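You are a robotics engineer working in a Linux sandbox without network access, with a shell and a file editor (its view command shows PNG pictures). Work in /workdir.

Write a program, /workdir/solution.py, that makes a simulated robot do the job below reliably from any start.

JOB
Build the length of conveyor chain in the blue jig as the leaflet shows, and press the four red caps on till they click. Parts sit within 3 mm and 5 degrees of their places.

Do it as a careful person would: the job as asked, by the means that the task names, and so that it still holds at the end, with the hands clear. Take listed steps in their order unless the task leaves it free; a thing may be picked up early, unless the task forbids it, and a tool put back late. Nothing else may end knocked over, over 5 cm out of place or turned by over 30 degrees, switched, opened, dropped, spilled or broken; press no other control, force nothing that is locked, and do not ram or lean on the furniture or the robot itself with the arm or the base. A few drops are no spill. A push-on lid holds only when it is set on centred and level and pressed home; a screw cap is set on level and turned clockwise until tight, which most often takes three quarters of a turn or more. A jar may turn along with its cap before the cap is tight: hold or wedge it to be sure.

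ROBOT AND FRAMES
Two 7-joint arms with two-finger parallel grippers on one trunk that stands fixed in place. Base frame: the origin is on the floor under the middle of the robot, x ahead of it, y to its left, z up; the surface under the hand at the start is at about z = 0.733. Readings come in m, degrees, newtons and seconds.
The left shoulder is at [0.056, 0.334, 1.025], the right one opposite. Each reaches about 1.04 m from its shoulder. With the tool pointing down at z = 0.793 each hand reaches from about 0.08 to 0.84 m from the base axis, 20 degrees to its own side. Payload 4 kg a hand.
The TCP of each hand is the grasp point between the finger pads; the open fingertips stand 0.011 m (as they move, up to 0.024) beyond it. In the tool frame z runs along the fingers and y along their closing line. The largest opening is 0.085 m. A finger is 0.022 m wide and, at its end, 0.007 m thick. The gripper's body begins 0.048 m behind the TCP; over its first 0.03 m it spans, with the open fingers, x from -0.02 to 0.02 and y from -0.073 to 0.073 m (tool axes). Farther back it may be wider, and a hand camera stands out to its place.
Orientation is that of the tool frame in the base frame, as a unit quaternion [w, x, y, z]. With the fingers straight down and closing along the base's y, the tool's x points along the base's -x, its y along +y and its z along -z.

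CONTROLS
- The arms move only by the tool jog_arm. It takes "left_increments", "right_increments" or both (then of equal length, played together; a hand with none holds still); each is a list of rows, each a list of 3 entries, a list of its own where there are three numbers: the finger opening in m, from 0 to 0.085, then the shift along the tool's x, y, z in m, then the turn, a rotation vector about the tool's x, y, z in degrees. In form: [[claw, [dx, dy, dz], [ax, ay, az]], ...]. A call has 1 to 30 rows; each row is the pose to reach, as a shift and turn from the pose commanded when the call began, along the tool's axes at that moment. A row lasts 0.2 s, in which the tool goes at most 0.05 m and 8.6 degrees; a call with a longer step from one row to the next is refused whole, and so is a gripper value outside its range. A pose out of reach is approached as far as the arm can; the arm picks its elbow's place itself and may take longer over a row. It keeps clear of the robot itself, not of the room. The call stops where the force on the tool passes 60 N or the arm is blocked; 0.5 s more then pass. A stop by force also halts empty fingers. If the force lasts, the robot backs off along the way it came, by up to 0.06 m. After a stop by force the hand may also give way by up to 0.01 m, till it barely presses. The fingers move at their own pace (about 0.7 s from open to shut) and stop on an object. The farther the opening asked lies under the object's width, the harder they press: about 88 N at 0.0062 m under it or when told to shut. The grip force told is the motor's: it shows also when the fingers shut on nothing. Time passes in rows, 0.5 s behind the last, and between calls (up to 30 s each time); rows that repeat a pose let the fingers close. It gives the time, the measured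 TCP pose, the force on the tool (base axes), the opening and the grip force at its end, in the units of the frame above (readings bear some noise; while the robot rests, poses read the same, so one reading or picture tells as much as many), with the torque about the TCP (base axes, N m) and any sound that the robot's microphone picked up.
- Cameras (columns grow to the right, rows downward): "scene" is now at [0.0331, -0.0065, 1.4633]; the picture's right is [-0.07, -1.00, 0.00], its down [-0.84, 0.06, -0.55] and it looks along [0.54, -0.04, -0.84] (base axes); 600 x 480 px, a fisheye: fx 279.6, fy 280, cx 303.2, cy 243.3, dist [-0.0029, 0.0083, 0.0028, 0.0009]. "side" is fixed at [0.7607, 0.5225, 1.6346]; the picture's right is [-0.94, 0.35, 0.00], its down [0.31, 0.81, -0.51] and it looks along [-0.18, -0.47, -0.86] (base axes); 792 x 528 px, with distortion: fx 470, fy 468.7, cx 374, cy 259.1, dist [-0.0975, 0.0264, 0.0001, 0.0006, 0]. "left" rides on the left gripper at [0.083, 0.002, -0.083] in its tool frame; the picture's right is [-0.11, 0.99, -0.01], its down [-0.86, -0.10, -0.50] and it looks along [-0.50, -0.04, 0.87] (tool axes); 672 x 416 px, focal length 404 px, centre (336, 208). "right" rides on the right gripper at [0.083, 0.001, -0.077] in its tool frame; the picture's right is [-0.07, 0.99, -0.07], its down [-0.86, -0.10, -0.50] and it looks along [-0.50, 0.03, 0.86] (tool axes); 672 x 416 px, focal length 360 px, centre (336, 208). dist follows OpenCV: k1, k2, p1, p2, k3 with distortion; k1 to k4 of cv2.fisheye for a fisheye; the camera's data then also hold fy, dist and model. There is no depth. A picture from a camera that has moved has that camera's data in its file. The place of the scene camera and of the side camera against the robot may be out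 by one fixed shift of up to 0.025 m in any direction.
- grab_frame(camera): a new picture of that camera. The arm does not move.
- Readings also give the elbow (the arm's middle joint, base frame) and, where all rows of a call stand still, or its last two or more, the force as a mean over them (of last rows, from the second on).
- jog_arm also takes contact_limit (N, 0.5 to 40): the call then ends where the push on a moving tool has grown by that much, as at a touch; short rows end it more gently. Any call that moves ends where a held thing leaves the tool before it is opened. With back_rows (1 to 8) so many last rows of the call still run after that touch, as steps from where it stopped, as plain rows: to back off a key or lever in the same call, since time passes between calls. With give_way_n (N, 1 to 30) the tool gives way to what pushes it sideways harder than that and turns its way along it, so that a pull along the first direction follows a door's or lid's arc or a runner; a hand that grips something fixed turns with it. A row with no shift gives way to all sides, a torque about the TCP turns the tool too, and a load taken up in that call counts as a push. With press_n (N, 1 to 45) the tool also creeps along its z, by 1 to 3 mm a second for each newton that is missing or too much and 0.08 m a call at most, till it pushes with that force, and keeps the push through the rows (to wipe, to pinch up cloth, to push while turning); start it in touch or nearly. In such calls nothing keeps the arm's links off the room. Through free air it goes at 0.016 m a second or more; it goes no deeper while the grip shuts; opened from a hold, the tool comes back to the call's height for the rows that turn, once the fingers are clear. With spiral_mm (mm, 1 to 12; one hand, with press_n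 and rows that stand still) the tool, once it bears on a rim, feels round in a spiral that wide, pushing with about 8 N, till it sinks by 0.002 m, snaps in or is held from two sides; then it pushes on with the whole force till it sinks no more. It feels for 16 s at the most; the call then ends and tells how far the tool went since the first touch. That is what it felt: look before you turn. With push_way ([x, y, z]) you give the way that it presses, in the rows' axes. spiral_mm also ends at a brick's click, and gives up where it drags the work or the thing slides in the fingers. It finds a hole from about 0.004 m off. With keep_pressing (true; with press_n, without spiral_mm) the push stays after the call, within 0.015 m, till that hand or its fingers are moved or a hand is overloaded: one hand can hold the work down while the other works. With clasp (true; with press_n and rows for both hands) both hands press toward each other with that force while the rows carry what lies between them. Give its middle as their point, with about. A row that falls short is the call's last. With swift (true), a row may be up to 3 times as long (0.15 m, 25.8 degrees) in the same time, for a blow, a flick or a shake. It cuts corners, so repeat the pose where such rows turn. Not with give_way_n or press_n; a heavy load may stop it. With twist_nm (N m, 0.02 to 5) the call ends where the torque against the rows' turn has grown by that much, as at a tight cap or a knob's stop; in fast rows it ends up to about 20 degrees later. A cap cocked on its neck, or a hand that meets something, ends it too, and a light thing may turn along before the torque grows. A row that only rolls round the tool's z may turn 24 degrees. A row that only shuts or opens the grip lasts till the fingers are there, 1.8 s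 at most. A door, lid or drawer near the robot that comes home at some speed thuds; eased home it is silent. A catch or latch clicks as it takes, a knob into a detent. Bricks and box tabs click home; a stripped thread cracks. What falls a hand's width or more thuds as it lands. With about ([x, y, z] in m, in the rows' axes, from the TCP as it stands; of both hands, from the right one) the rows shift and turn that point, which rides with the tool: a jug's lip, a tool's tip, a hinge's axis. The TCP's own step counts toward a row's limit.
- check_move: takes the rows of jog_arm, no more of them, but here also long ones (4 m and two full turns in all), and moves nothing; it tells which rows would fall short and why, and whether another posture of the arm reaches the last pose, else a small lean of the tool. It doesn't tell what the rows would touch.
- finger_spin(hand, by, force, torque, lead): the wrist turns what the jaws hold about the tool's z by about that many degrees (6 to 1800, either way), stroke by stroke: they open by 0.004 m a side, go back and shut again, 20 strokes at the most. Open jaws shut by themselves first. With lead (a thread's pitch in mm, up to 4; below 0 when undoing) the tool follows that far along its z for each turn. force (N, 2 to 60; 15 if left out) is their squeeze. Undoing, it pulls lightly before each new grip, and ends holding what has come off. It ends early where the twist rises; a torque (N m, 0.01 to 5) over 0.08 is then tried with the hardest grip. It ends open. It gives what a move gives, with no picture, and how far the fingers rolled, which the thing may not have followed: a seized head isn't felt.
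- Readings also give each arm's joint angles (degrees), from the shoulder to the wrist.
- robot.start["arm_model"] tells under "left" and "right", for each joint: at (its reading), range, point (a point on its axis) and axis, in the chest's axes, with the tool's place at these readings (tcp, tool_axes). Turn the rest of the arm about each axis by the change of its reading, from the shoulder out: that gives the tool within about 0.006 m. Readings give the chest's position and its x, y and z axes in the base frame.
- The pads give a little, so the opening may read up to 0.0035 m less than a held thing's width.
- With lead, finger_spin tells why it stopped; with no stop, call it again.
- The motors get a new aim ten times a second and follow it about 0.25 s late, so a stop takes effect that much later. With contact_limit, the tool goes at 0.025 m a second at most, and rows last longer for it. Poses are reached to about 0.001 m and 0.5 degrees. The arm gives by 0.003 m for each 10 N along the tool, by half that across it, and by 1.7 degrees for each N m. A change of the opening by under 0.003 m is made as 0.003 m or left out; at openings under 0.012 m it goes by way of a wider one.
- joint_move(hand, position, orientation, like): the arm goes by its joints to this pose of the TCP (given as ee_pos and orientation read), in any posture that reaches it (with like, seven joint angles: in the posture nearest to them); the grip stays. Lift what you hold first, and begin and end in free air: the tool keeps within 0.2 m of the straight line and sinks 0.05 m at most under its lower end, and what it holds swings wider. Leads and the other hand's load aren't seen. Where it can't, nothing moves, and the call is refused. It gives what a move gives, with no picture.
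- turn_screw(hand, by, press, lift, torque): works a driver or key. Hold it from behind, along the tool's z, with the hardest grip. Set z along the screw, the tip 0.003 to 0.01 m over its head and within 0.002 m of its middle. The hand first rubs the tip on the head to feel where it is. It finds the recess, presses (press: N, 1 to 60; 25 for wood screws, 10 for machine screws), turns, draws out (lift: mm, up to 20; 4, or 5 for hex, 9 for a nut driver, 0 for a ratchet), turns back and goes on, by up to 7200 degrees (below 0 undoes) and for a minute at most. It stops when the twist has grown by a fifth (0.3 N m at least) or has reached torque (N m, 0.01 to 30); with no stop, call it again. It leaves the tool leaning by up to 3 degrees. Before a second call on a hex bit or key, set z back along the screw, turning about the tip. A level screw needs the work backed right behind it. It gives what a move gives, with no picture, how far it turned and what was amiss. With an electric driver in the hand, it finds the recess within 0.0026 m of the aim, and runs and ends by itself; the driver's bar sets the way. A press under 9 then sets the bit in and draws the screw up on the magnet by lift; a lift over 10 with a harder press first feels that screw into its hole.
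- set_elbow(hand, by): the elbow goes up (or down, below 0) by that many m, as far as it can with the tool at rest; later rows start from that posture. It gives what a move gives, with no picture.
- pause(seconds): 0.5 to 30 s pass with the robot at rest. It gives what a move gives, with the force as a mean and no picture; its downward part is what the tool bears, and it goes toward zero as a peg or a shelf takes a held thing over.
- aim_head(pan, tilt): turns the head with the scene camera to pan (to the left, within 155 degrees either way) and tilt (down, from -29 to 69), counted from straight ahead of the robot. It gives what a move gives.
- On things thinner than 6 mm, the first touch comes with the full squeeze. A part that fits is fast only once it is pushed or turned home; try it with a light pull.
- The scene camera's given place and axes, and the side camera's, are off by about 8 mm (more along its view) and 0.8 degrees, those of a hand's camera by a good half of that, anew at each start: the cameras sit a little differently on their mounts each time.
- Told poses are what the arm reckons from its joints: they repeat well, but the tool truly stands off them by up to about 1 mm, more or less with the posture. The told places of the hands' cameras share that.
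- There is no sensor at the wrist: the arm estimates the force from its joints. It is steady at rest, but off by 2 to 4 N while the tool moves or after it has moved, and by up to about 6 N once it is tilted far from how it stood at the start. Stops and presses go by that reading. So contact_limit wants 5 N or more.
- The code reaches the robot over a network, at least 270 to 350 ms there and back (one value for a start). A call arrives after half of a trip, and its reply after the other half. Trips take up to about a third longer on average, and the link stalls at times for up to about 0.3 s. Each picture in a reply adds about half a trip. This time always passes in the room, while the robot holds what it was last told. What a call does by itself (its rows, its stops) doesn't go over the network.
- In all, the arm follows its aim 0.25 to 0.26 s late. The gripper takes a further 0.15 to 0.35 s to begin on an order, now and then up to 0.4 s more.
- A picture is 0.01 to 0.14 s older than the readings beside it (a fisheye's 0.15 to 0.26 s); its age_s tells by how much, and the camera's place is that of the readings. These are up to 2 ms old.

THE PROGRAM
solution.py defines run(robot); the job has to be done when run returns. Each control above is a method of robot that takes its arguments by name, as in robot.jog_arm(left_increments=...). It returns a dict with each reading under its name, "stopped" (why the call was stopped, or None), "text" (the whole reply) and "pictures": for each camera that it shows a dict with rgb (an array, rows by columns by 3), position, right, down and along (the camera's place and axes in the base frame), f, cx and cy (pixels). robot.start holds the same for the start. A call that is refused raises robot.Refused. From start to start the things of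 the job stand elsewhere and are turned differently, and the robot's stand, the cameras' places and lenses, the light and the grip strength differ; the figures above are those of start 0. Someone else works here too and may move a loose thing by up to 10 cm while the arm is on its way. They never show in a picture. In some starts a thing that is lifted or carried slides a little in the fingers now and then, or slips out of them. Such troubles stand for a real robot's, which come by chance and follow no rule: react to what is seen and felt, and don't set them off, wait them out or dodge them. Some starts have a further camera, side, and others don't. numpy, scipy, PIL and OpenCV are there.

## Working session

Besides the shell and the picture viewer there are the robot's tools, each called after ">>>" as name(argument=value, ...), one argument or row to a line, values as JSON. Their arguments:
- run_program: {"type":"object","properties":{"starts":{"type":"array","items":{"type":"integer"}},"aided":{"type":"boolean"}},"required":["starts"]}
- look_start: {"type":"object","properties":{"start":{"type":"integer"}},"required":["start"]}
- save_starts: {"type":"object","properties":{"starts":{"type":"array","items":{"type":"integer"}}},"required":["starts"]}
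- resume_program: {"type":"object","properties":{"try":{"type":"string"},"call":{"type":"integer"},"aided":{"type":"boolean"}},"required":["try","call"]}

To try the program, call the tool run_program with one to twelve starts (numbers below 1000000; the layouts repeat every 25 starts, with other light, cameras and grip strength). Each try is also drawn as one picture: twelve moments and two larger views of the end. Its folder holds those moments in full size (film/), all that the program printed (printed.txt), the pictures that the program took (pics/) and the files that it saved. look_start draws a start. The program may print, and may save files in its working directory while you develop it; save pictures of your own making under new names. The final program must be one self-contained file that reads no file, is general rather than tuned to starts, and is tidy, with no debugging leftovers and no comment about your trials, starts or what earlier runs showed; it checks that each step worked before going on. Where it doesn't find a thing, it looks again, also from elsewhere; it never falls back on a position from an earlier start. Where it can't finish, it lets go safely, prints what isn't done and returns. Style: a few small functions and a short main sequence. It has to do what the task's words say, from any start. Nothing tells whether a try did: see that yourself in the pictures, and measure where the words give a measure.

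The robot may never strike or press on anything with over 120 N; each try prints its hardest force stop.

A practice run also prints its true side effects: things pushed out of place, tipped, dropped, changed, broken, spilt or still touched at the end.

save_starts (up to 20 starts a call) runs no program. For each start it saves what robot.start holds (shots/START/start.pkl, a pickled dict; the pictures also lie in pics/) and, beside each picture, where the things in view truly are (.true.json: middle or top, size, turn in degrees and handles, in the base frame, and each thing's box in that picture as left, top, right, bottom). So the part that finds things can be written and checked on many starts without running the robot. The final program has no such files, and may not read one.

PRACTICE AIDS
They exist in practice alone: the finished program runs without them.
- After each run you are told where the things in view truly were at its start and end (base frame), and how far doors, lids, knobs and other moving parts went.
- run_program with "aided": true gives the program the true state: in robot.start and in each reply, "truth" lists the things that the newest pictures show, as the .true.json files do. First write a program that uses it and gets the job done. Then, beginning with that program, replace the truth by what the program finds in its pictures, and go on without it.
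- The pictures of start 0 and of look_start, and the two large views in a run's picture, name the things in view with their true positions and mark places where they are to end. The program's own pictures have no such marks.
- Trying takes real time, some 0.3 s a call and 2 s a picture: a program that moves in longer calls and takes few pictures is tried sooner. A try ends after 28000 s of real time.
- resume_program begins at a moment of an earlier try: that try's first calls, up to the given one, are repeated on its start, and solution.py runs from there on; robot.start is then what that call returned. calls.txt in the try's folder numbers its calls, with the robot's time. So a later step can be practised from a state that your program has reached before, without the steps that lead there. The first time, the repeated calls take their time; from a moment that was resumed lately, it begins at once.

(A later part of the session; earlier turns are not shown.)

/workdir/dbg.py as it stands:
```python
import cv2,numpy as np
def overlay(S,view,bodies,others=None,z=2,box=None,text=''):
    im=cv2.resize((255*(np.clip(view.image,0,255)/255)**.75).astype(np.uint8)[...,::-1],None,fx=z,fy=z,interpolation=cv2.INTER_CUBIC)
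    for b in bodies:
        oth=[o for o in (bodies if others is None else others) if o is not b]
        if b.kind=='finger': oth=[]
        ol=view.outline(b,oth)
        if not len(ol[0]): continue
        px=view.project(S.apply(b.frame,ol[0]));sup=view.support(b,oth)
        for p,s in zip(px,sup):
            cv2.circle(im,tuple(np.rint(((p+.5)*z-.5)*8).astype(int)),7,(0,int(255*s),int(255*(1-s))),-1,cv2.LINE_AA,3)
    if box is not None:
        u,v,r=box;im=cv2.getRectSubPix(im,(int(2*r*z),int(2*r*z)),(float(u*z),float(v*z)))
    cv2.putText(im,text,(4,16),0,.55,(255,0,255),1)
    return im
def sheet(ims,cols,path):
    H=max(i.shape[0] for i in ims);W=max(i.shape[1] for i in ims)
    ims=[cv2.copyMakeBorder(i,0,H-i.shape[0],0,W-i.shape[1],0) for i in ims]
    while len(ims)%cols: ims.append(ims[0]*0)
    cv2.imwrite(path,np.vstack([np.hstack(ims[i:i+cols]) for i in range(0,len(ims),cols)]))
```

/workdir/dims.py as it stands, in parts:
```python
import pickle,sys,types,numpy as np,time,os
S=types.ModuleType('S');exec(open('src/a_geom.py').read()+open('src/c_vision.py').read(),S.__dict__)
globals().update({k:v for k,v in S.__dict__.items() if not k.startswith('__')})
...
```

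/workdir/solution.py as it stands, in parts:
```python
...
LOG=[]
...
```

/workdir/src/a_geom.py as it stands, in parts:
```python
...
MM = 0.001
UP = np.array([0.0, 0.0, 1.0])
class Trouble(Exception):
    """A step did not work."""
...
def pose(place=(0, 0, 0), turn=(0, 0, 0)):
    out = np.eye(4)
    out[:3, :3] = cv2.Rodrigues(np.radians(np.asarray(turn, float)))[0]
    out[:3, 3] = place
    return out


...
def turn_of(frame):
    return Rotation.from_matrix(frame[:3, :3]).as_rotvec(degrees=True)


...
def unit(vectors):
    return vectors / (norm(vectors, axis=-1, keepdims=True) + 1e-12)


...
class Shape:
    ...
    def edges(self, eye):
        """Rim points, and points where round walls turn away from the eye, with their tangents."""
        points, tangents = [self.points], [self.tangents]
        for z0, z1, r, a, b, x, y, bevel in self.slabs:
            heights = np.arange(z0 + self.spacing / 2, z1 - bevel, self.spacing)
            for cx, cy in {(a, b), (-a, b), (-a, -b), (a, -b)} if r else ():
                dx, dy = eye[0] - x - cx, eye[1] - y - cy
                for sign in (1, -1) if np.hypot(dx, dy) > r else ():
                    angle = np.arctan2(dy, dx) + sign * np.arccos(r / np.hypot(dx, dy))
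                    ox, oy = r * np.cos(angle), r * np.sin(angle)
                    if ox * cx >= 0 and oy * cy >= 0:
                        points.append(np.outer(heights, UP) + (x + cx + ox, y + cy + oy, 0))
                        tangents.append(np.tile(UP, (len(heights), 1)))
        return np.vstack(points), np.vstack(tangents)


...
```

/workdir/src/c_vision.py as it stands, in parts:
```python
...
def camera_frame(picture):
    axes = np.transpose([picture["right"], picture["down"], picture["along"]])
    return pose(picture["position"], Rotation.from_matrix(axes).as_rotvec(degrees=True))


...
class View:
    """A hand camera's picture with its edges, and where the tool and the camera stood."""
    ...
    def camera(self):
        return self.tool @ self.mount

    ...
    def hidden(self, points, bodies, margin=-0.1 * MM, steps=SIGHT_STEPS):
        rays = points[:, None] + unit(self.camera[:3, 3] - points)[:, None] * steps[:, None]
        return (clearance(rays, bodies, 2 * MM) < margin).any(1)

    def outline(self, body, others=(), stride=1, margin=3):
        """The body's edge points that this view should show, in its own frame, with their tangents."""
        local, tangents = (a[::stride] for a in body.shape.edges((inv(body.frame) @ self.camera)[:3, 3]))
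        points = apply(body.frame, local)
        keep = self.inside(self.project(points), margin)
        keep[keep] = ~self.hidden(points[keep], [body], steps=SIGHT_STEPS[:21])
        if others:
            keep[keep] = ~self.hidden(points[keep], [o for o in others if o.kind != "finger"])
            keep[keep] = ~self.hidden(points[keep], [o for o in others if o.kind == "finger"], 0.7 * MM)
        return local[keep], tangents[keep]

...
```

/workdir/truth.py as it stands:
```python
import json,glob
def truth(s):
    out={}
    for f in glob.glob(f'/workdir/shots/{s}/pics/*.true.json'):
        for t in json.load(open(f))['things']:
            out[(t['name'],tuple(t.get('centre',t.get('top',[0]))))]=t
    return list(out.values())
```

View /workdir/v/a.png

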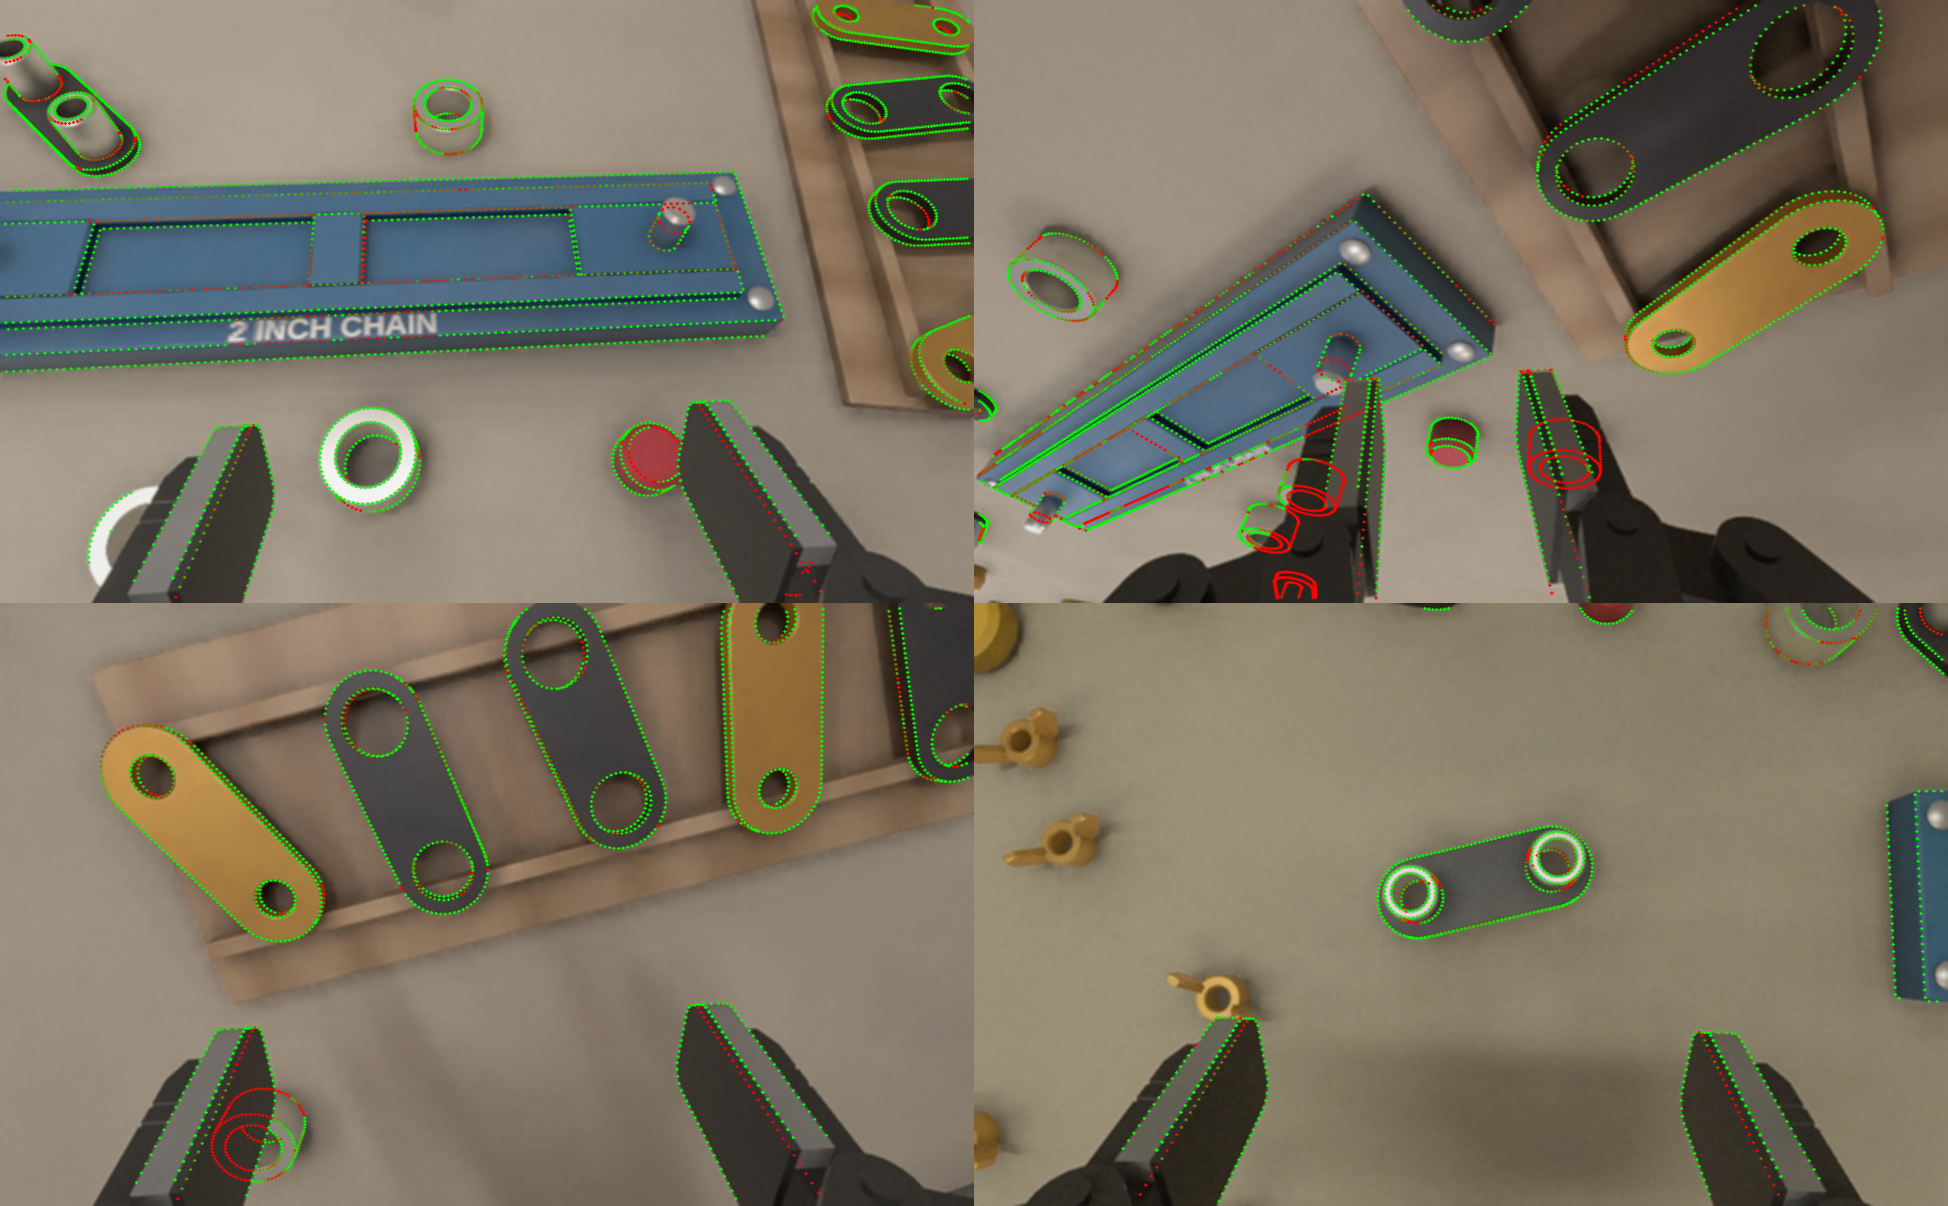

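```bash
cd /workdir
python3 - <<'E'
import re
p='src/a_geom.py';s=open(p).read()
s=s.replace("for cx, cy in {(a, b), (-a, b), (-a, -b), (a, -b)} if r else ():","for cx, cy in dict.fromkeys([(a, b), (-a, b), (-a, -b), (a, -b)] if r else []):")
open(p,'w').write(s)
p='src/c_vision.py';s=open(p).read()
s=s.replace('''        if others:
            keep[keep] = ~self.hidden(points[keep], [o for o in others if o.kind != "finger"])
            keep[keep] = ~self.hidden(points[keep], [o for o in others if o.kind == "finger"], 0.7 * MM)
''','''        keep[keep] = ~self.hidden(points[keep], others)
        if body.kind != "finger" and margin > 0:
            keep[keep] = ~self.behind_fingers(points[keep])
''')
s=s.replace('''    def outline(self''','''    def behind_fingers(self, points):
        eye = self.camera[:3, 3]
        rays = points - eye
        return self.hidden(eye + unit(rays) * np.minimum(norm(rays, axis=1), 0.17)[:, None], self.fingers, 0.7 * MM)

    def outline(self''')
open(p,'w').write(s)
E
cat > src/d_arm.py <<'E'
# ---------------------------------------------------------------- arms

FULL_GAP = 0.085
SWIVELS = np.radians(np.arange(-60, 61, 7.5))


def tool_pose(place, heading=0.0, lean=0.0, roll=0.0):
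    """Fingers down with the camera toward the heading; a lean swings the fingertips that way."""
    return pose(place, (0, 0, heading)) @ pose(turn=(0, -lean, 0)) @ pose(turn=(180 + roll, 0, 0))


def swing(axis, angles):
    """Rotation matrices about the y axis (1) or the z axis (2) for an array of angles."""
    out = np.zeros(np.shape(angles) + (3, 3))
    i, j = (axis + 1) % 3, (axis + 2) % 3
    out[..., axis, axis] = 1
    out[..., i, i] = out[..., j, j] = np.cos(angles)
    out[..., j, i], out[..., i, j] = np.sin(angles), -np.sin(angles)
    return out


class Linkage:
    """An arm as a ball shoulder, an elbow and a ball wrist: good enough to choose postures."""

    def __init__(self, model, side):
        points = np.array(model["arm_model"][side]["point"])
        self.shoulder = points[1] + model["chest position"]
        self.head = np.array(model["pictures"]["scene"]["position"])
        self.lengths = norm(np.diff([*points[[1, 3, 5]], model["arm_model"][side]["tcp"]], axis=0), axis=1)
        self.signs = np.array([-1, 1, 1, 1, 1, 1, 1] if side == "left" else [1, 1, -1, 1, -1, 1, -1])

    def tool(self, joints):
        angles, out = self.signs * joints, pose(self.shoulder)
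        for k, length in enumerate(self.lengths):
            out = out @ pose(turn=(0, 0, angles[2 * k])) @ pose(turn=(0, angles[2 * k + 1], 0)) @ pose(UP * length)
        return out @ pose(turn=(0, 0, angles[6] + 180))

    def postures(self, tools):
        """For each tool pose and elbow swivel: the joint angles and their strain (1 or more is ruled out)."""
        tools = np.asarray(tools)[..., None, :, :]
        upper, fore, hand = self.lengths
        wrist = tools[..., :3, 3] - hand * tools[..., :3, 2]
        span = norm(wrist - self.shoulder, axis=-1, keepdims=True)
        out = (wrist - self.shoulder) / span
        left = unit(np.cross(UP, out))
        along = np.clip((span ** 2 + upper ** 2 - fore ** 2) / (2 * span), -upper, upper)
        aside = np.cos(SWIVELS)[:, None] * np.cross(out, left) + np.sin(SWIVELS)[:, None] * left
        elbow = self.shoulder + along * out + np.sqrt(upper ** 2 - along ** 2) * aside
        axes, angles = np.eye(3), []
        for link in (elbow - self.shoulder, wrist - elbow, tools[..., :3, 2]):
            x, y, z = np.moveaxis((link[..., None, :] @ axes)[..., 0, :], -1, 0)
            angles += [np.arctan2(y, x), np.arctan2(np.hypot(x, y), z)]
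            axes = axes @ swing(2, angles[-2]) @ swing(1, angles[-1])
        x, y, _ = np.moveaxis((-tools[..., None, :3, 0] @ axes)[..., 0, :], -1, 0)
        joints = np.degrees(np.stack(angles + [np.arctan2(y, x)], -1)) * self.signs
        wall_limit = np.minimum(-0.375, wrist[..., 1] + 0.08)
        nearness = [(span[..., 0] - 0.66) / 0.062, (0.36 - span[..., 0]) / 0.085,
                    (50 - joints[..., 5]) / 28, (joints[..., 5] - 90) / 20,
                    (abs(joints[..., 0]) - 60) / 50, (abs(joints[..., 2]) - 70) / 50,
                    (abs(joints[..., 4]) - 80) / 70, (abs(joints[..., 6]) - 110) / 52,
                    (0.32 - norm(elbow - self.head, axis=-1)) / 0.09, (wall_limit + 0.04 - elbow[..., 1]) / 0.04]
        nearness = np.maximum(np.broadcast_arrays(*nearness, abs(SWIVELS) / 1.3), 0)
        return joints, np.where(nearness.max(0) < 1, (nearness ** 2).sum(0) / len(nearness), nearness.max(0))

    def strain(self, tools):
        return self.postures(tools)[1].min(-1)

    def posture(self, tool, like, pull):
        joints, strain = self.postures(tool)
        return joints[np.argmin(strain + pull * (((joints - like) / 90) ** 2).sum(-1))]

    def route(self, first, last, depth=3):
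        """Postures through which joint moves keep the tool near the straight line and never far under it."""
        start, end = self.tool(first), self.tool(last)
        shares = np.array([0.25, 0.5, 0.75])
        between = [self.tool(first + share * (last - first)) for share in shares]
        off = np.array([t[:3, 3] for t in between]) - start[:3, 3] - np.outer(shares, (end - start)[:3, 3])
        if depth == 0 or (off[:, 2].min() > -0.006 and norm(off, axis=1).max() < 0.03):
            return [last]
        middle = self.posture(pose(-off[1]) @ between[1], (first + last) / 2, 5)
        return self.route(first, middle, depth - 1) + self.route(middle, last, depth - 1)


class Arm:
    """Moves one hand to poses in the base frame and takes its pictures."""

    def __init__(self, robot, side):
        self.robot, self.side, self.reply = robot, side, robot.start
        self.linkage = Linkage(robot.start, side)
        self.aim, self.opening = self.tool, min(self.gap, FULL_GAP)
        self.told_mount = self.mount = inv(self.tool) @ camera_frame(robot.start["pictures"][side])

    @property
    def tool(self):
        turn = Rotation.from_quat(np.roll(self.reply[self.side + "_orientation"], -1))
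        return pose(self.reply[self.side + "_ee_pos"], turn.as_rotvec(degrees=True))

    @property
    def gap(self):
        return self.reply[self.side + "_finger_gap"]

    @property
    def force(self):
        return np.array(self.reply[self.side + "_ft_force"])

    @property
    def joints(self):
        return np.array(self.reply[self.side + "_joint angles"])

    def jog(self, goal=None, opening=None, step=0.03, rest=0, **options):
        """Goes straight to the goal, by `step` a row; false if the move was stopped or fell short."""
        change = inv(self.aim) @ (self.aim if goal is None else goal)
        shift, turn = change[:3, 3], turn_of(change)
        self.opening = self.opening if opening is None else float(np.clip(opening, 0, FULL_GAP))
        count = min(int(max(norm(shift) / step, norm(turn) / 6)) + 1, 30 - rest)
        shares = np.minimum(np.arange(1, count + rest + 1) / count, 1)
        rows = [[self.opening, (share * shift).tolist(), (share * turn).tolist()] for share in shares]
        self.reply = self.robot.jog_arm(**{self.side + "_increments": rows}, **options)
        arrived = not self.reply["stopped"] and "out of reach" not in self.reply["text"]
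        self.aim = self.aim @ change if arrived and "press_n" not in options else self.tool
        return arrived

    def travel(self, goal):
        """Goes to the goal by the joints, through postures that keep the elbow in and the wrist bent."""
        route = self.linkage.route(self.joints, self.linkage.posture(goal, self.joints, 0.01))
        for joints, stop in zip(route, [self.linkage.tool(joints) for joints in route[:-1]] + [goal]):
            quaternion = np.roll(Rotation.from_matrix(stop[:3, :3]).as_quat(), 1)
            self.reply = self.robot.joint_move(hand=self.side, position=stop[:3, 3].tolist(),
                                               orientation=quaternion.tolist(), like=joints.tolist())
            self.aim = self.tool if self.reply["stopped"] else stop
            if self.reply["stopped"]:
                raise Trouble(self.reply["stopped"])

    def look(self):
        picture = self.robot.grab_frame(camera=self.side)["pictures"][self.side]
        return View(picture, camera_frame(picture) @ inv(self.told_mount), self.mount, self.gap)


E
cat src/a_geom.py src/c_vision.py src/d_arm.py > solution.py; cat >> solution.py <<'E'
import pickle
def say(A,goal,tag=''):
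    o=A.reply
    ex=[l for l in o['text'].split('\n') if not l.startswith(('left_','right_','clock','chest','head','left joints','right joints'))]
    print(tag,A.side[0],o['clock'],'err',np.round((A.tool-goal)[:3,3]*1000,1).tolist(),np.round(turn_of(A.tool@inv(goal)),1).tolist(),'q',np.round(A.joints).astype(int).tolist(),'Ey',round(o[A.side+'_elbow'][1],2),*ex)
def run(robot):
    L=Arm(robot,'left');R=Arm(robot,'right');LOG=[]
    c=robot.start['pictures']['scene']
    J=np.array([.607,-.135,.745]) if robot.start['truth'][0]['size'][0]>.08 else np.array([.567,-.058,.745])
    jm=robot.joint_move
    def jm2(**k):
        o=jm(**k);print('   jm',o['clock'],np.round(np.array(o[k['hand']+'_joint angles'])-k['like']).astype(int).tolist());return o
    robot.joint_move=jm2
    def look(A,t,dist,head,lean,tag=''):
        T=tool_pose((0,0,0),head,lean);cam=T@A.mount
        T=pose(np.array(t)-cam[:3,2]*dist-cam[:3,3])@T
        if A.linkage.strain(T)>=1 or T[2,3]<.82: print('skip',tag,A.linkage.strain(T));return
        try: A.travel(T)
        except robot.Refused as e: print('REFUSED',e);return
        say(A,T,tag);A.reply=robot.pause(seconds=.5)
        c=robot.grab_frame(camera=A.side)['pictures'][A.side]
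        LOG.append(dict(c,side=A.side,p=A.tool[:3,3],quat=Rotation.from_matrix(A.tool[:3,:3]).as_quat(),gap=A.gap,tag=tag))
    try:
        L.travel(tool_pose((.38,.42,1.02)))
        for A,sg in((R,-1),(L,1)):
            Y=np.array([0,sg,0.])
            look(A,(.45,-.03+sg*.27,.73),.42,0,30,'survey')
            look(A,(.8,-.03+sg*.27,.73),.43,0,45,'survey')
            look(A,(.85,J[1],.73),.47,0,55,'survey')
            look(A,J,.3,0,30,'jig')
            look(A,J+[-.02,0,0],.22,0,50,'jig')
            look(A,J+Y*.06,.21,-sg*60,15,'jig')
            look(A,J+Y*.1,.21,sg*25,10,'jig')
            for t in robot.start['truth']:
                if (A is L and 'link' in t['name']) or (A is R and 'outer' in t['name']): look(A,t['centre'],.21,0,25,t['name'])
            T=tool_pose((.55,sg*.1,.9),0,15);A.travel(T);say(A,T,'T');A.jog();say(A,T,'zero')
            for d,st in(((.03,0,-.01),.03),((.03,0,-.02),.004),((.03,0,-.025),.002),((.0305,0,-.03),.002),((.0305,.0005,-.035),.002),((.0305,.0005,-.06),.002),((.0305,.0005,-.06),.002)):
                A.jog(pose(d)@T,step=st);say(A,pose(d)@T,'d')
            A.travel(tool_pose((.38,.05+sg*.37,1.02)))
    finally:
        pickle.dump(LOG,open('log.pkl','wb'))
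E
```

```text
(no output)
```

>>> run_program(
  starts=[9,3],
  aided=true,
)

```text
start 9: the program ran to its end; ended at 229 s after 118 calls; force stops 0; side effects: none; picture: runs/008_start9/film.png
truly, at the start (base frame, m): pin link middle [0.595, 0.184, 0.755], turned -40.0 degrees; pin link middle [0.462, -0.107, 0.755], turned 54.0 degrees; bush link middle [0.568, 0.289, 0.744], turned -177.0 degrees; bush link middle [0.88, 0.17, 0.744], turned -121.0 degrees; bush link middle [0.797, -0.037, 0.744], turned 112.0 degrees; chain roller middle [0.775, 0.038, 0.739], turned 81.0 degrees; chain roller middle [0.79, -0.124, 0.739], turned -94.0 degrees; chain roller middle [0.715, -0.119, 0.739], turned -104.0 degrees; chain roller middle [0.683, 0.047, 0.739], turned -75.0 degrees; chain roller middle [0.672, -0.077, 0.739], turned 164.0 degrees; chain roller middle [0.749, 0.234, 0.739], turned -170.0 degrees; inner plate middle [0.695, -0.379, 0.747], turned -69.0 degrees; inner plate middle [0.513, -0.403, 0.747], turned 86.0 degrees; inner plate middle [0.579, -0.391, 0.747], turned -72.0 degrees; outer plate middle [0.453, -0.411, 0.747], turned 97.0 degrees; outer plate middle [0.639, -0.387, 0.747], turned -91.0 degrees
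truly, at the end (base frame, m): pin link middle [0.595, 0.184, 0.755], turned -40.0 degrees; pin link middle [0.462, -0.107, 0.755], turned 54.0 degrees; bush link middle [0.568, 0.289, 0.744], turned -177.0 degrees; bush link middle [0.88, 0.17, 0.744], turned -121.0 degrees; bush link middle [0.797, -0.037, 0.744], turned 112.0 degrees; chain roller middle [0.775, 0.038, 0.739], turned 81.0 degrees; chain roller middle [0.79, -0.124, 0.739], turned -94.0 degrees; chain roller middle [0.715, -0.119, 0.739], turned -104.0 degrees; chain roller middle [0.683, 0.047, 0.739], turned -75.0 degrees; chain roller middle [0.672, -0.077, 0.739], turned 164.0 degrees; chain roller middle [0.749, 0.234, 0.739], turned -170.0 degrees; inner plate middle [0.695, -0.379, 0.747], turned -69.0 degrees; inner plate middle [0.513, -0.403, 0.747], turned 86.0 degrees; inner plate middle [0.579, -0.391, 0.747], turned -72.0 degrees; outer plate middle [0.453, -0.411, 0.747], turned 97.0 degrees; outer plate middle [0.639, -0.387, 0.747], turned -91.0 degrees
] q [44, 42, -20, 76, 79, 57, -100] Ey 0.14
   jm 146.2 [0, 0, 1, 0, 0, -1, 0]
jig l 146.2 err [0.0, 0.4, -0.2] [-0.1, -0.0, 0.2] q [43, 44, -20, 72, 48, 57, -81] Ey 0.13
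   jm 150.2 [-1, 0, 0, 0, 1, 0, 0]
   jm 152.7 [0, 0, 1, 0, 0, -1, 0]
jig l 152.7 err [0.3, 0.5, -0.1] [0.0, 0.1, 0.0] q [55, 53, -18, 94, 90, 56, -134] Ey 0.06
   jm 159.6 [0, 0, 2, 0, -1, -1, 0]
   jm 162.4 [-1, 1, -1, 0, 1, 0, 0]
   jm 165.1 [-1, 1, -1, 0, 1, 0, 0]
jig l 165.1 err [-0.1, -0.2, -0.5] [-0.2, -0.0, -0.2] q [22, 50, -20, 70, 12, 49, 20] Ey 0.21
   jm 170.0 [0, 0, 2, 0, -2, -1, 2]
   jm 173.2 [0, 0, 2, 0, -2, 0, 2]
jig l 173.2 err [-0.4, -0.1, 0.1] [-0.1, 0.1, -0.2] q [39, 52, 2, 60, 8, 63, -66] Ey 0.12
   jm 177.3 [0, 0, 0, 0, 0, -1, 1]
   jm 179.2 [0, 1, 0, -1, 0, 0, 1]
   jm 181.2 [2, 0, 4, -1, -1, -2, 2]
pin link l 181.2 err [-0.7, 0.3, -0.5] [0.0, 0.0, -0.1] q [-11, 38, -47, 113, 75, 38, -86] Ey 0.39
   jm 185.2 [-2, 2, -2, -1, 2, 1, 0]
   jm 187.3 [1, 0, 2, 0, 0, -1, 0]
pin link l 187.3 err [-0.0, -0.7, -0.2] [-0.1, -0.2, -0.0] q [43, 43, -31, 94, 59, 53, -104] Ey 0.14
   jm 191.7 [-2, 3, -2, -1, 3, 2, -1]
   jm 194.4 [1, 0, 4, -2, 0, -2, 2]
bush link l 194.4 err [-0.0, -0.0, -0.1] [-0.2, 0.2, 0.2] q [-34, 41, -59, 123, 87, 38, -85] Ey 0.49
   jm 198.9 [1, 0, 3, -1, -2, -2, 2]
   jm 200.7 [0, 1, 1, -1, -1, 0, 2]
   jm 202.7 [0, 0, 1, -1, -1, 0, 1]
bush link l 202.7 err [-0.5, 0.6, 0.0] [-0.0, 0.0, 0.1] q [8, 62, -16, 46, 26, 50, -26] Ey 0.28
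   jm 206.4 [0, 0, 0, 0, 0, 0, 0]
bush link l 206.4 err [-0.3, 0.2, -0.3] [0.1, -0.1, 0.2] q [33, 62, 0, 45, 17, 53, -41] Ey 0.13
   jm 211.4 [1, 0, 2, 0, -2, -1, 2]
T l 211.4 err [0.0, 0.3, 0.1] [0.0, -0.2, -0.1] q [22, 32, -12, 95, 21, 42, -44] Ey 0.26
zero l 212.4 err [0.2, 0.0, -0.4] [0.0, -0.1, -0.1] q [22, 32, -12, 95, 21, 42, -44] Ey 0.25
d l 213.6 err [-0.2, 0.3, -0.2] [0.0, -0.1, -0.1] q [20, 36, -12, 90, 20, 43, -42] Ey 0.25
d l 215.0 err [-0.0, 0.3, -0.6] [0.1, -0.1, -0.1] q [20, 36, -11, 91, 21, 42, -43] Ey 0.25
d l 216.3 err [0.3, 0.3, 0.2] [0.1, -0.1, -0.1] q [21, 37, -11, 91, 21, 41, -43] Ey 0.25
d l 217.7 err [-0.3, 0.5, 0.2] [0.1, -0.1, -0.1] q [21, 37, -11, 92, 21, 40, -43] Ey 0.25
d l 219.1 err [0.3, -0.2, 0.5] [0.0, -0.1, -0.1] q [21, 37, -10, 92, 21, 40, -43] Ey 0.24
d l 222.5 err [0.2, 0.5, -0.5] [0.1, -0.1, -0.1] q [22, 40, -9, 93, 22, 36, -45] Ey 0.24
d l 223.5 err [0.3, 0.4, -0.0] [0.0, -0.1, -0.1] q [22, 40, -9, 93, 22, 36, -45] Ey 0.24
   jm 225.7 [-1, 0, 0, 0, 0, 0, 1]
   jm 228.6 [5, 0, 6, 0, 0, 0, 2]

start 3: the program ran to its end; ended at 213 s after 113 calls; force stops 0; side effects: none; picture: runs/008_start3/film.png
truly, at the start (base frame, m): pin link middle [0.619, 0.203, 0.752], turned 66.0 degrees; pin link middle [0.521, 0.241, 0.752], turned 23.0 degrees; bush link middle [0.343, 0.133, 0.743], turned -1.0 degrees; bush link middle [0.682, 0.344, 0.743], turned 18.0 degrees; bush link middle [0.739, 0.265, 0.743], turned 118.0 degrees; chain roller middle [0.784, 0.009, 0.739], turned 104.0 degrees; chain roller middle [0.478, -0.177, 0.739], turned 44.0 degrees; chain roller middle [0.504, 0.045, 0.739], turned -125.0 degrees; chain roller middle [0.484, 0.001, 0.739], turned 62.0 degrees; chain roller middle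 [0.399, -0.032, 0.739], turned 71.0 degrees; chain roller middle [0.816, -0.2, 0.739], turned -152.0 degrees; inner plate middle [0.801, -0.306, 0.747], turned 104.0 degrees; inner plate middle [0.632, -0.35, 0.747], turned 100.0 degrees; inner plate middle [0.685, -0.333, 0.747], turned 138.0 degrees; outer plate middle [0.749, -0.324, 0.747], turned 132.0 degrees; outer plate middle [0.577, -0.361, 0.747], turned 98.0 degrees
truly, at the end (base frame, m): pin link middle [0.619, 0.203, 0.752], turned 66.0 degrees; pin link middle [0.521, 0.241, 0.752], turned 23.0 degrees; bush link middle [0.343, 0.133, 0.743], turned -1.0 degrees; bush link middle [0.682, 0.344, 0.743], turned 18.0 degrees; bush link middle [0.739, 0.265, 0.743], turned 118.0 degrees; chain roller middle [0.784, 0.009, 0.739], turned 104.0 degrees; chain roller middle [0.478, -0.177, 0.739], turned 44.0 degrees; chain roller middle [0.504, 0.045, 0.739], turned -125.0 degrees; chain roller middle [0.484, 0.001, 0.739], turned 62.0 degrees; chain roller middle [0.399, -0.032, 0.739], turned 71.0 degrees; chain roller middle [0.816, -0.2, 0.739], turned -152.0 degrees; inner plate middle [0.801, -0.306, 0.747], turned 104.0 degrees; inner plate middle [0.632, -0.35, 0.747], turned 100.0 degrees; inner plate middle [0.685, -0.333, 0.747], turned 138.0 degrees; outer plate middle [0.749, -0.324, 0.747], turned 132.0 degrees; outer plate middle [0.577, -0.361, 0.747], turned 98.0 degrees
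 1]
survey l 133.0 err [-0.2, 0.5, -0.5] [-0.0, -0.0, 0.0] q [-20, 31, -54, 101, 79, 39, -77] Ey 0.41
   jm 137.2 [0, 0, 2, 0, 0, -2, 0]
   jm 139.4 [1, 0, 2, 0, -1, -1, 0]
survey l 139.4 err [0.1, 0.1, -0.1] [-0.0, -0.0, 0.3] q [39, 40, -20, 78, 78, 53, -97] Ey 0.17
   jm 143.5 [-1, 0, -1, 0, 1, 0, -1]
jig l 143.5 err [-0.7, -0.4, 0.1] [0.0, -0.1, -0.1] q [38, 38, -24, 85, 52, 53, -86] Ey 0.18
   jm 147.7 [1, 0, 2, 0, 0, -2, 0]
   jm 150.2 [1, 0, 2, 0, 0, -1, -1]
jig l 150.2 err [-0.4, 0.2, -0.4] [0.1, -0.1, 0.2] q [47, 50, -28, 107, 98, 64, -143] Ey 0.1
   jm 157.1 [0, 0, 1, 0, 0, -1, 0]
   jm 159.9 [1, 0, 2, 0, -1, -1, 1]
   jm 162.5 [0, 0, 2, 0, -1, -1, 1]
jig l 162.5 err [-0.0, 0.2, 0.1] [0.1, -0.2, -0.0] q [8, 48, -40, 87, 33, 43, 4] Ey 0.3
   jm 167.0 [0, 0, 1, 0, -1, -1, 1]
   jm 169.8 [0, -1, 0, 1, 0, -1, 1]
jig l 169.8 err [0.2, 0.2, 0.0] [-0.2, -0.1, -0.2] q [35, 45, 0, 76, 10, 54, -65] Ey 0.17
   jm 173.9 [0, 0, 1, 0, -1, -1, 1]
   jm 175.8 [1, 0, 2, -1, -1, -1, 1]
   jm 177.7 [2, 0, 4, -1, -1, -2, 1]
pin link l 177.7 err [0.2, 0.6, 0.1] [-0.0, 0.0, 0.2] q [-9, 41, -44, 106, 72, 38, -79] Ey 0.38
   jm 181.5 [1, 0, 4, -1, 1, -2, 0]
pin link l 181.5 err [-0.2, 0.2, -0.0] [-0.1, -0.1, 0.1] q [-24, 40, -61, 126, 88, 43, -99] Ey 0.44
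skip bush link 1.0364554718234078
   jm 186.2 [1, 0, 4, -2, -2, -2, 2]
bush link l 186.2 err [0.3, 0.1, -0.5] [-0.1, 0.3, 0.1] q [-33, 52, -57, 99, 76, 43, -59] Ey 0.52
   jm 189.9 [1, 0, 3, -1, -3, -2, 2]
bush link l 189.9 err [-0.1, -0.1, -0.2] [-0.1, 0.3, 0.1] q [-16, 53, -46, 85, 64, 42, -55] Ey 0.43
   jm 194.4 [0, 0, 2, 0, -1, -1, 2]
T l 194.4 err [0.0, -0.3, -0.3] [-0.1, -0.2, -0.1] q [13, 34, -24, 95, 31, 45, -53] Ey 0.28
zero l 195.5 err [0.3, 0.1, -0.5] [-0.1, -0.2, -0.1] q [13, 34, -24, 95, 31, 45, -52] Ey 0.28
d l 196.7 err [0.2, 0.2, -0.3] [-0.1, 0.1, -0.1] q [13, 37, -24, 90, 31, 46, -50] Ey 0.28
d l 198.1 err [-0.3, 0.2, 0.2] [-0.1, -0.1, -0.2] q [13, 38, -23, 91, 31, 44, -51] Ey 0.28
d l 199.5 err [-0.0, 0.4, -0.4] [-0.1, -0.1, -0.2] q [13, 38, -23, 91, 32, 44, -51] Ey 0.28
d l 200.9 err [-0.3, 0.3, -0.2] [-0.1, -0.1, -0.1] q [14, 39, -22, 91, 32, 43, -52] Ey 0.27
d l 202.3 err [-0.3, 0.0, 0.2] [-0.1, -0.1, -0.1] q [14, 39, -22, 92, 32, 42, -52] Ey 0.27
d l 205.7 err [-0.1, -0.2, -0.1] [-0.1, -0.1, -0.1] q [15, 41, -20, 93, 34, 39, -54] Ey 0.27
d l 206.7 err [0.0, -0.1, 0.1] [-0.1, -0.1, -0.1] q [15, 41, -20, 93, 34, 39, -54] Ey 0.27
   jm 209.0 [0, 0, 1, 0, 0, -1, 1]
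   jm 212.5 [-2, 0, -1, 0, 0, 0, 1]
```

```bash
cd /workdir; d=$(ls -d runs/*start9 | tail -1); echo $d; cat $d/printed.txt | cut -c1-250| head -60
```

```text
runs/008_start9
   jm 4.1 [0, 0, 1, 0, 0, 0, 1]
   jm 8.1 [1, 0, 2, 0, 0, 0, 1]
skip survey 1.4354631790786994
   jm 11.8 [0, -2, -1, 1, 2, -1, -1]
   jm 15.5 [1, -4, -1, 1, 4, -2, -1]
   jm 19.3 [1, -4, -1, 1, 4, -3, -1]
   jm 23.0 [1, -2, 2, 1, 2, 0, 1]
survey r 23.0 err [0.2, 0.1, 0.2] [-0.3, -0.0, 0.0] q [63, 46, 96, 117, -91, 52, 71] Ey -0.06
   jm 27.3 [0, -4, -3, 1, 4, -3, -1]
   jm 29.6 [-1, -2, -3, 1, 3, -1, -1]
   jm 31.8 [0, -1, 1, 0, 0, 1, 1]
   jm 34.1 [-1, -1, -1, 0, 1, 0, 1]
   jm 36.1 [-1, -1, 0, 0, 0, 0, 0]
   jm 39.0 [-1, 0, -1, 0, 1, 0, 0]
   jm 41.5 [1, 0, 3, 0, 0, -2, 1]
   jm 44.1 [0, 1, 1, -1, 1, -1, 0]
survey r 44.1 err [-0.0, 0.5, 0.1] [-0.1, -0.2, -0.1] q [9, 25, -34, 116, 104, 43, -122] Ey -0.31
   jm 48.6 [-1, 2, -1, -1, 2, 1, 0]
jig r 48.6 err [0.2, -0.0, -0.1] [-0.0, -0.0, 0.0] q [-3, 29, -49, 112, 68, 43, -88] Ey -0.35
   jm 51.9 [1, 0, 3, -1, 0, -2, 1]
   jm 53.7 [1, 0, 4, -1, 0, -3, 0]
   jm 56.8 [0, 1, 2, -1, 2, -1, 0]
jig r 56.8 err [0.2, 0.2, -0.1] [-0.1, 0.1, -0.2] q [8, 59, -55, 137, 123, 86, -151] Ey -0.29
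   jm 61.0 [1, 0, 3, -1, 1, -3, 0]
   jm 63.8 [0, 1, 1, -1, 1, -1, 0]
   jm 68.1 [0, 0, 2, -1, -1, -1, 1]
   jm 70.4 [0, 0, 1, -1, -1, 0, 1]
   jm 72.6 [0, 0, 0, -1, 0, 0, 1]
   jm 74.7 [-1, 0, -1, -1, 1, 0, 0]
   jm 76.6 [-1, 0, -1, 0, 1, 0, 0]
jig r 76.6 err [-0.3, -0.2, -0.1] [0.0, -0.1, -0.1] q [4, 37, -1, 95, -18, 41, 68] Ey -0.32
   jm 84.7 [-1, 0, 0, 0, -1, 0, 1]
jig r 84.7 err [0.2, 0.4, -0.0] [0.1, 0.2, 0.1] q [23, 37, 12, 92, -2, 43, -37] Ey -0.24
skip outer plate 1.3767333716025916
   jm 88.8 [0, 0, 0, 0, 0, 0, 1]
   jm 91.1 [-2, -1, -3, 0, 3, 0, -1]
   jm 93.6 [-2, -2, -2, 1, 2, -1, -1]
   jm 96.1 [-1, -2, -1, 1, 2, -1, 0]
outer plate r 96.1 err [-0.4, -0.5, -0.4] [-0.0, 0.0, 0.1] q [30, 42, 58, 115, -80, 40, 77] Ey -0.19
   jm 100.2 [-2, -2, -3, 0, 3, -1, -2]
   jm 102.7 [-2, -1, -2, 0, 2, 0, 0]
   jm 105.4 [-1, 0, -1, 0, 1, 0, 0]
   jm 107.5 [0, 0, 1, 0, -1, 0, 1]
T r 107.5 err [0.3, 0.0, -0.4] [-0.1, -0.1, -0.2] q [30, 31, 1, 95, 11, 41, -36] Ey -0.23
zero r 108.5 err [0.3, -0.3, -0.4] [0.0, -0.1, -0.2] q [30, 31, 1, 95, 11, 41, -36] Ey -0.23
d r 109.7 err [0.4, -0.5, 0.2] [-0.1, 0.1, -0.1] q [28, 35, 0, 90, 10, 42, -34] Ey -0.22
d r 111.1 err [0.1, -0.3, -0.5] [-0.1, 0.1, -0.2] q [28, 36, 0, 91, 10, 40, -35] Ey -0.22
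d r 112.5 err [0.2, -0.2, 0.1] [-0.1, 0.1, -0.2] q [28, 36, 1, 91, 10, 40, -35] Ey -0.22
d r 113.9 err [0.2, 0.0, -0.1] [-0.1, 0.1, -0.2] q [28, 36, 1, 92, 10, 39, -35] Ey -0.22
d r 115.3 err [0.0, -0.4, 0.3] [-0.1, 0.1, -0.2] q [28, 37, 1, 92, 10, 38, -35] Ey -0.22
d r 118.7 err [0.1, -0.3, -0.3] [-0.1, 0.1, -0.1] q [28, 39, 1, 93, 11, 35, -36] Ey -0.21
d r 119.6 err [0.1, -0.3, -0.0] [-0.1, -0.1, -0.2] q [28, 39, 1, 93, 11, 35, -36] Ey -0.21
   jm 121.4 [-2, 0, -1, 0, 0, 0, 0]
   jm 123.5 [0, 0, 2, 0, 0, 0, 1]
skip survey 1.2579428877962602
   jm 126.1 [1, 1, 2, -1, 0, 0, 2]
   jm 128.3 [-1, 2, -1, -1, 2, 1, 0]
   jm 130.3 [2, 1, 4, -1, 0, -2, 1]
   jm 131.9 [2, 0, 5, -1, 0, -2, 1]
   jm 133.8 [2, 0, 5, -2, 0, -2, 1]
```

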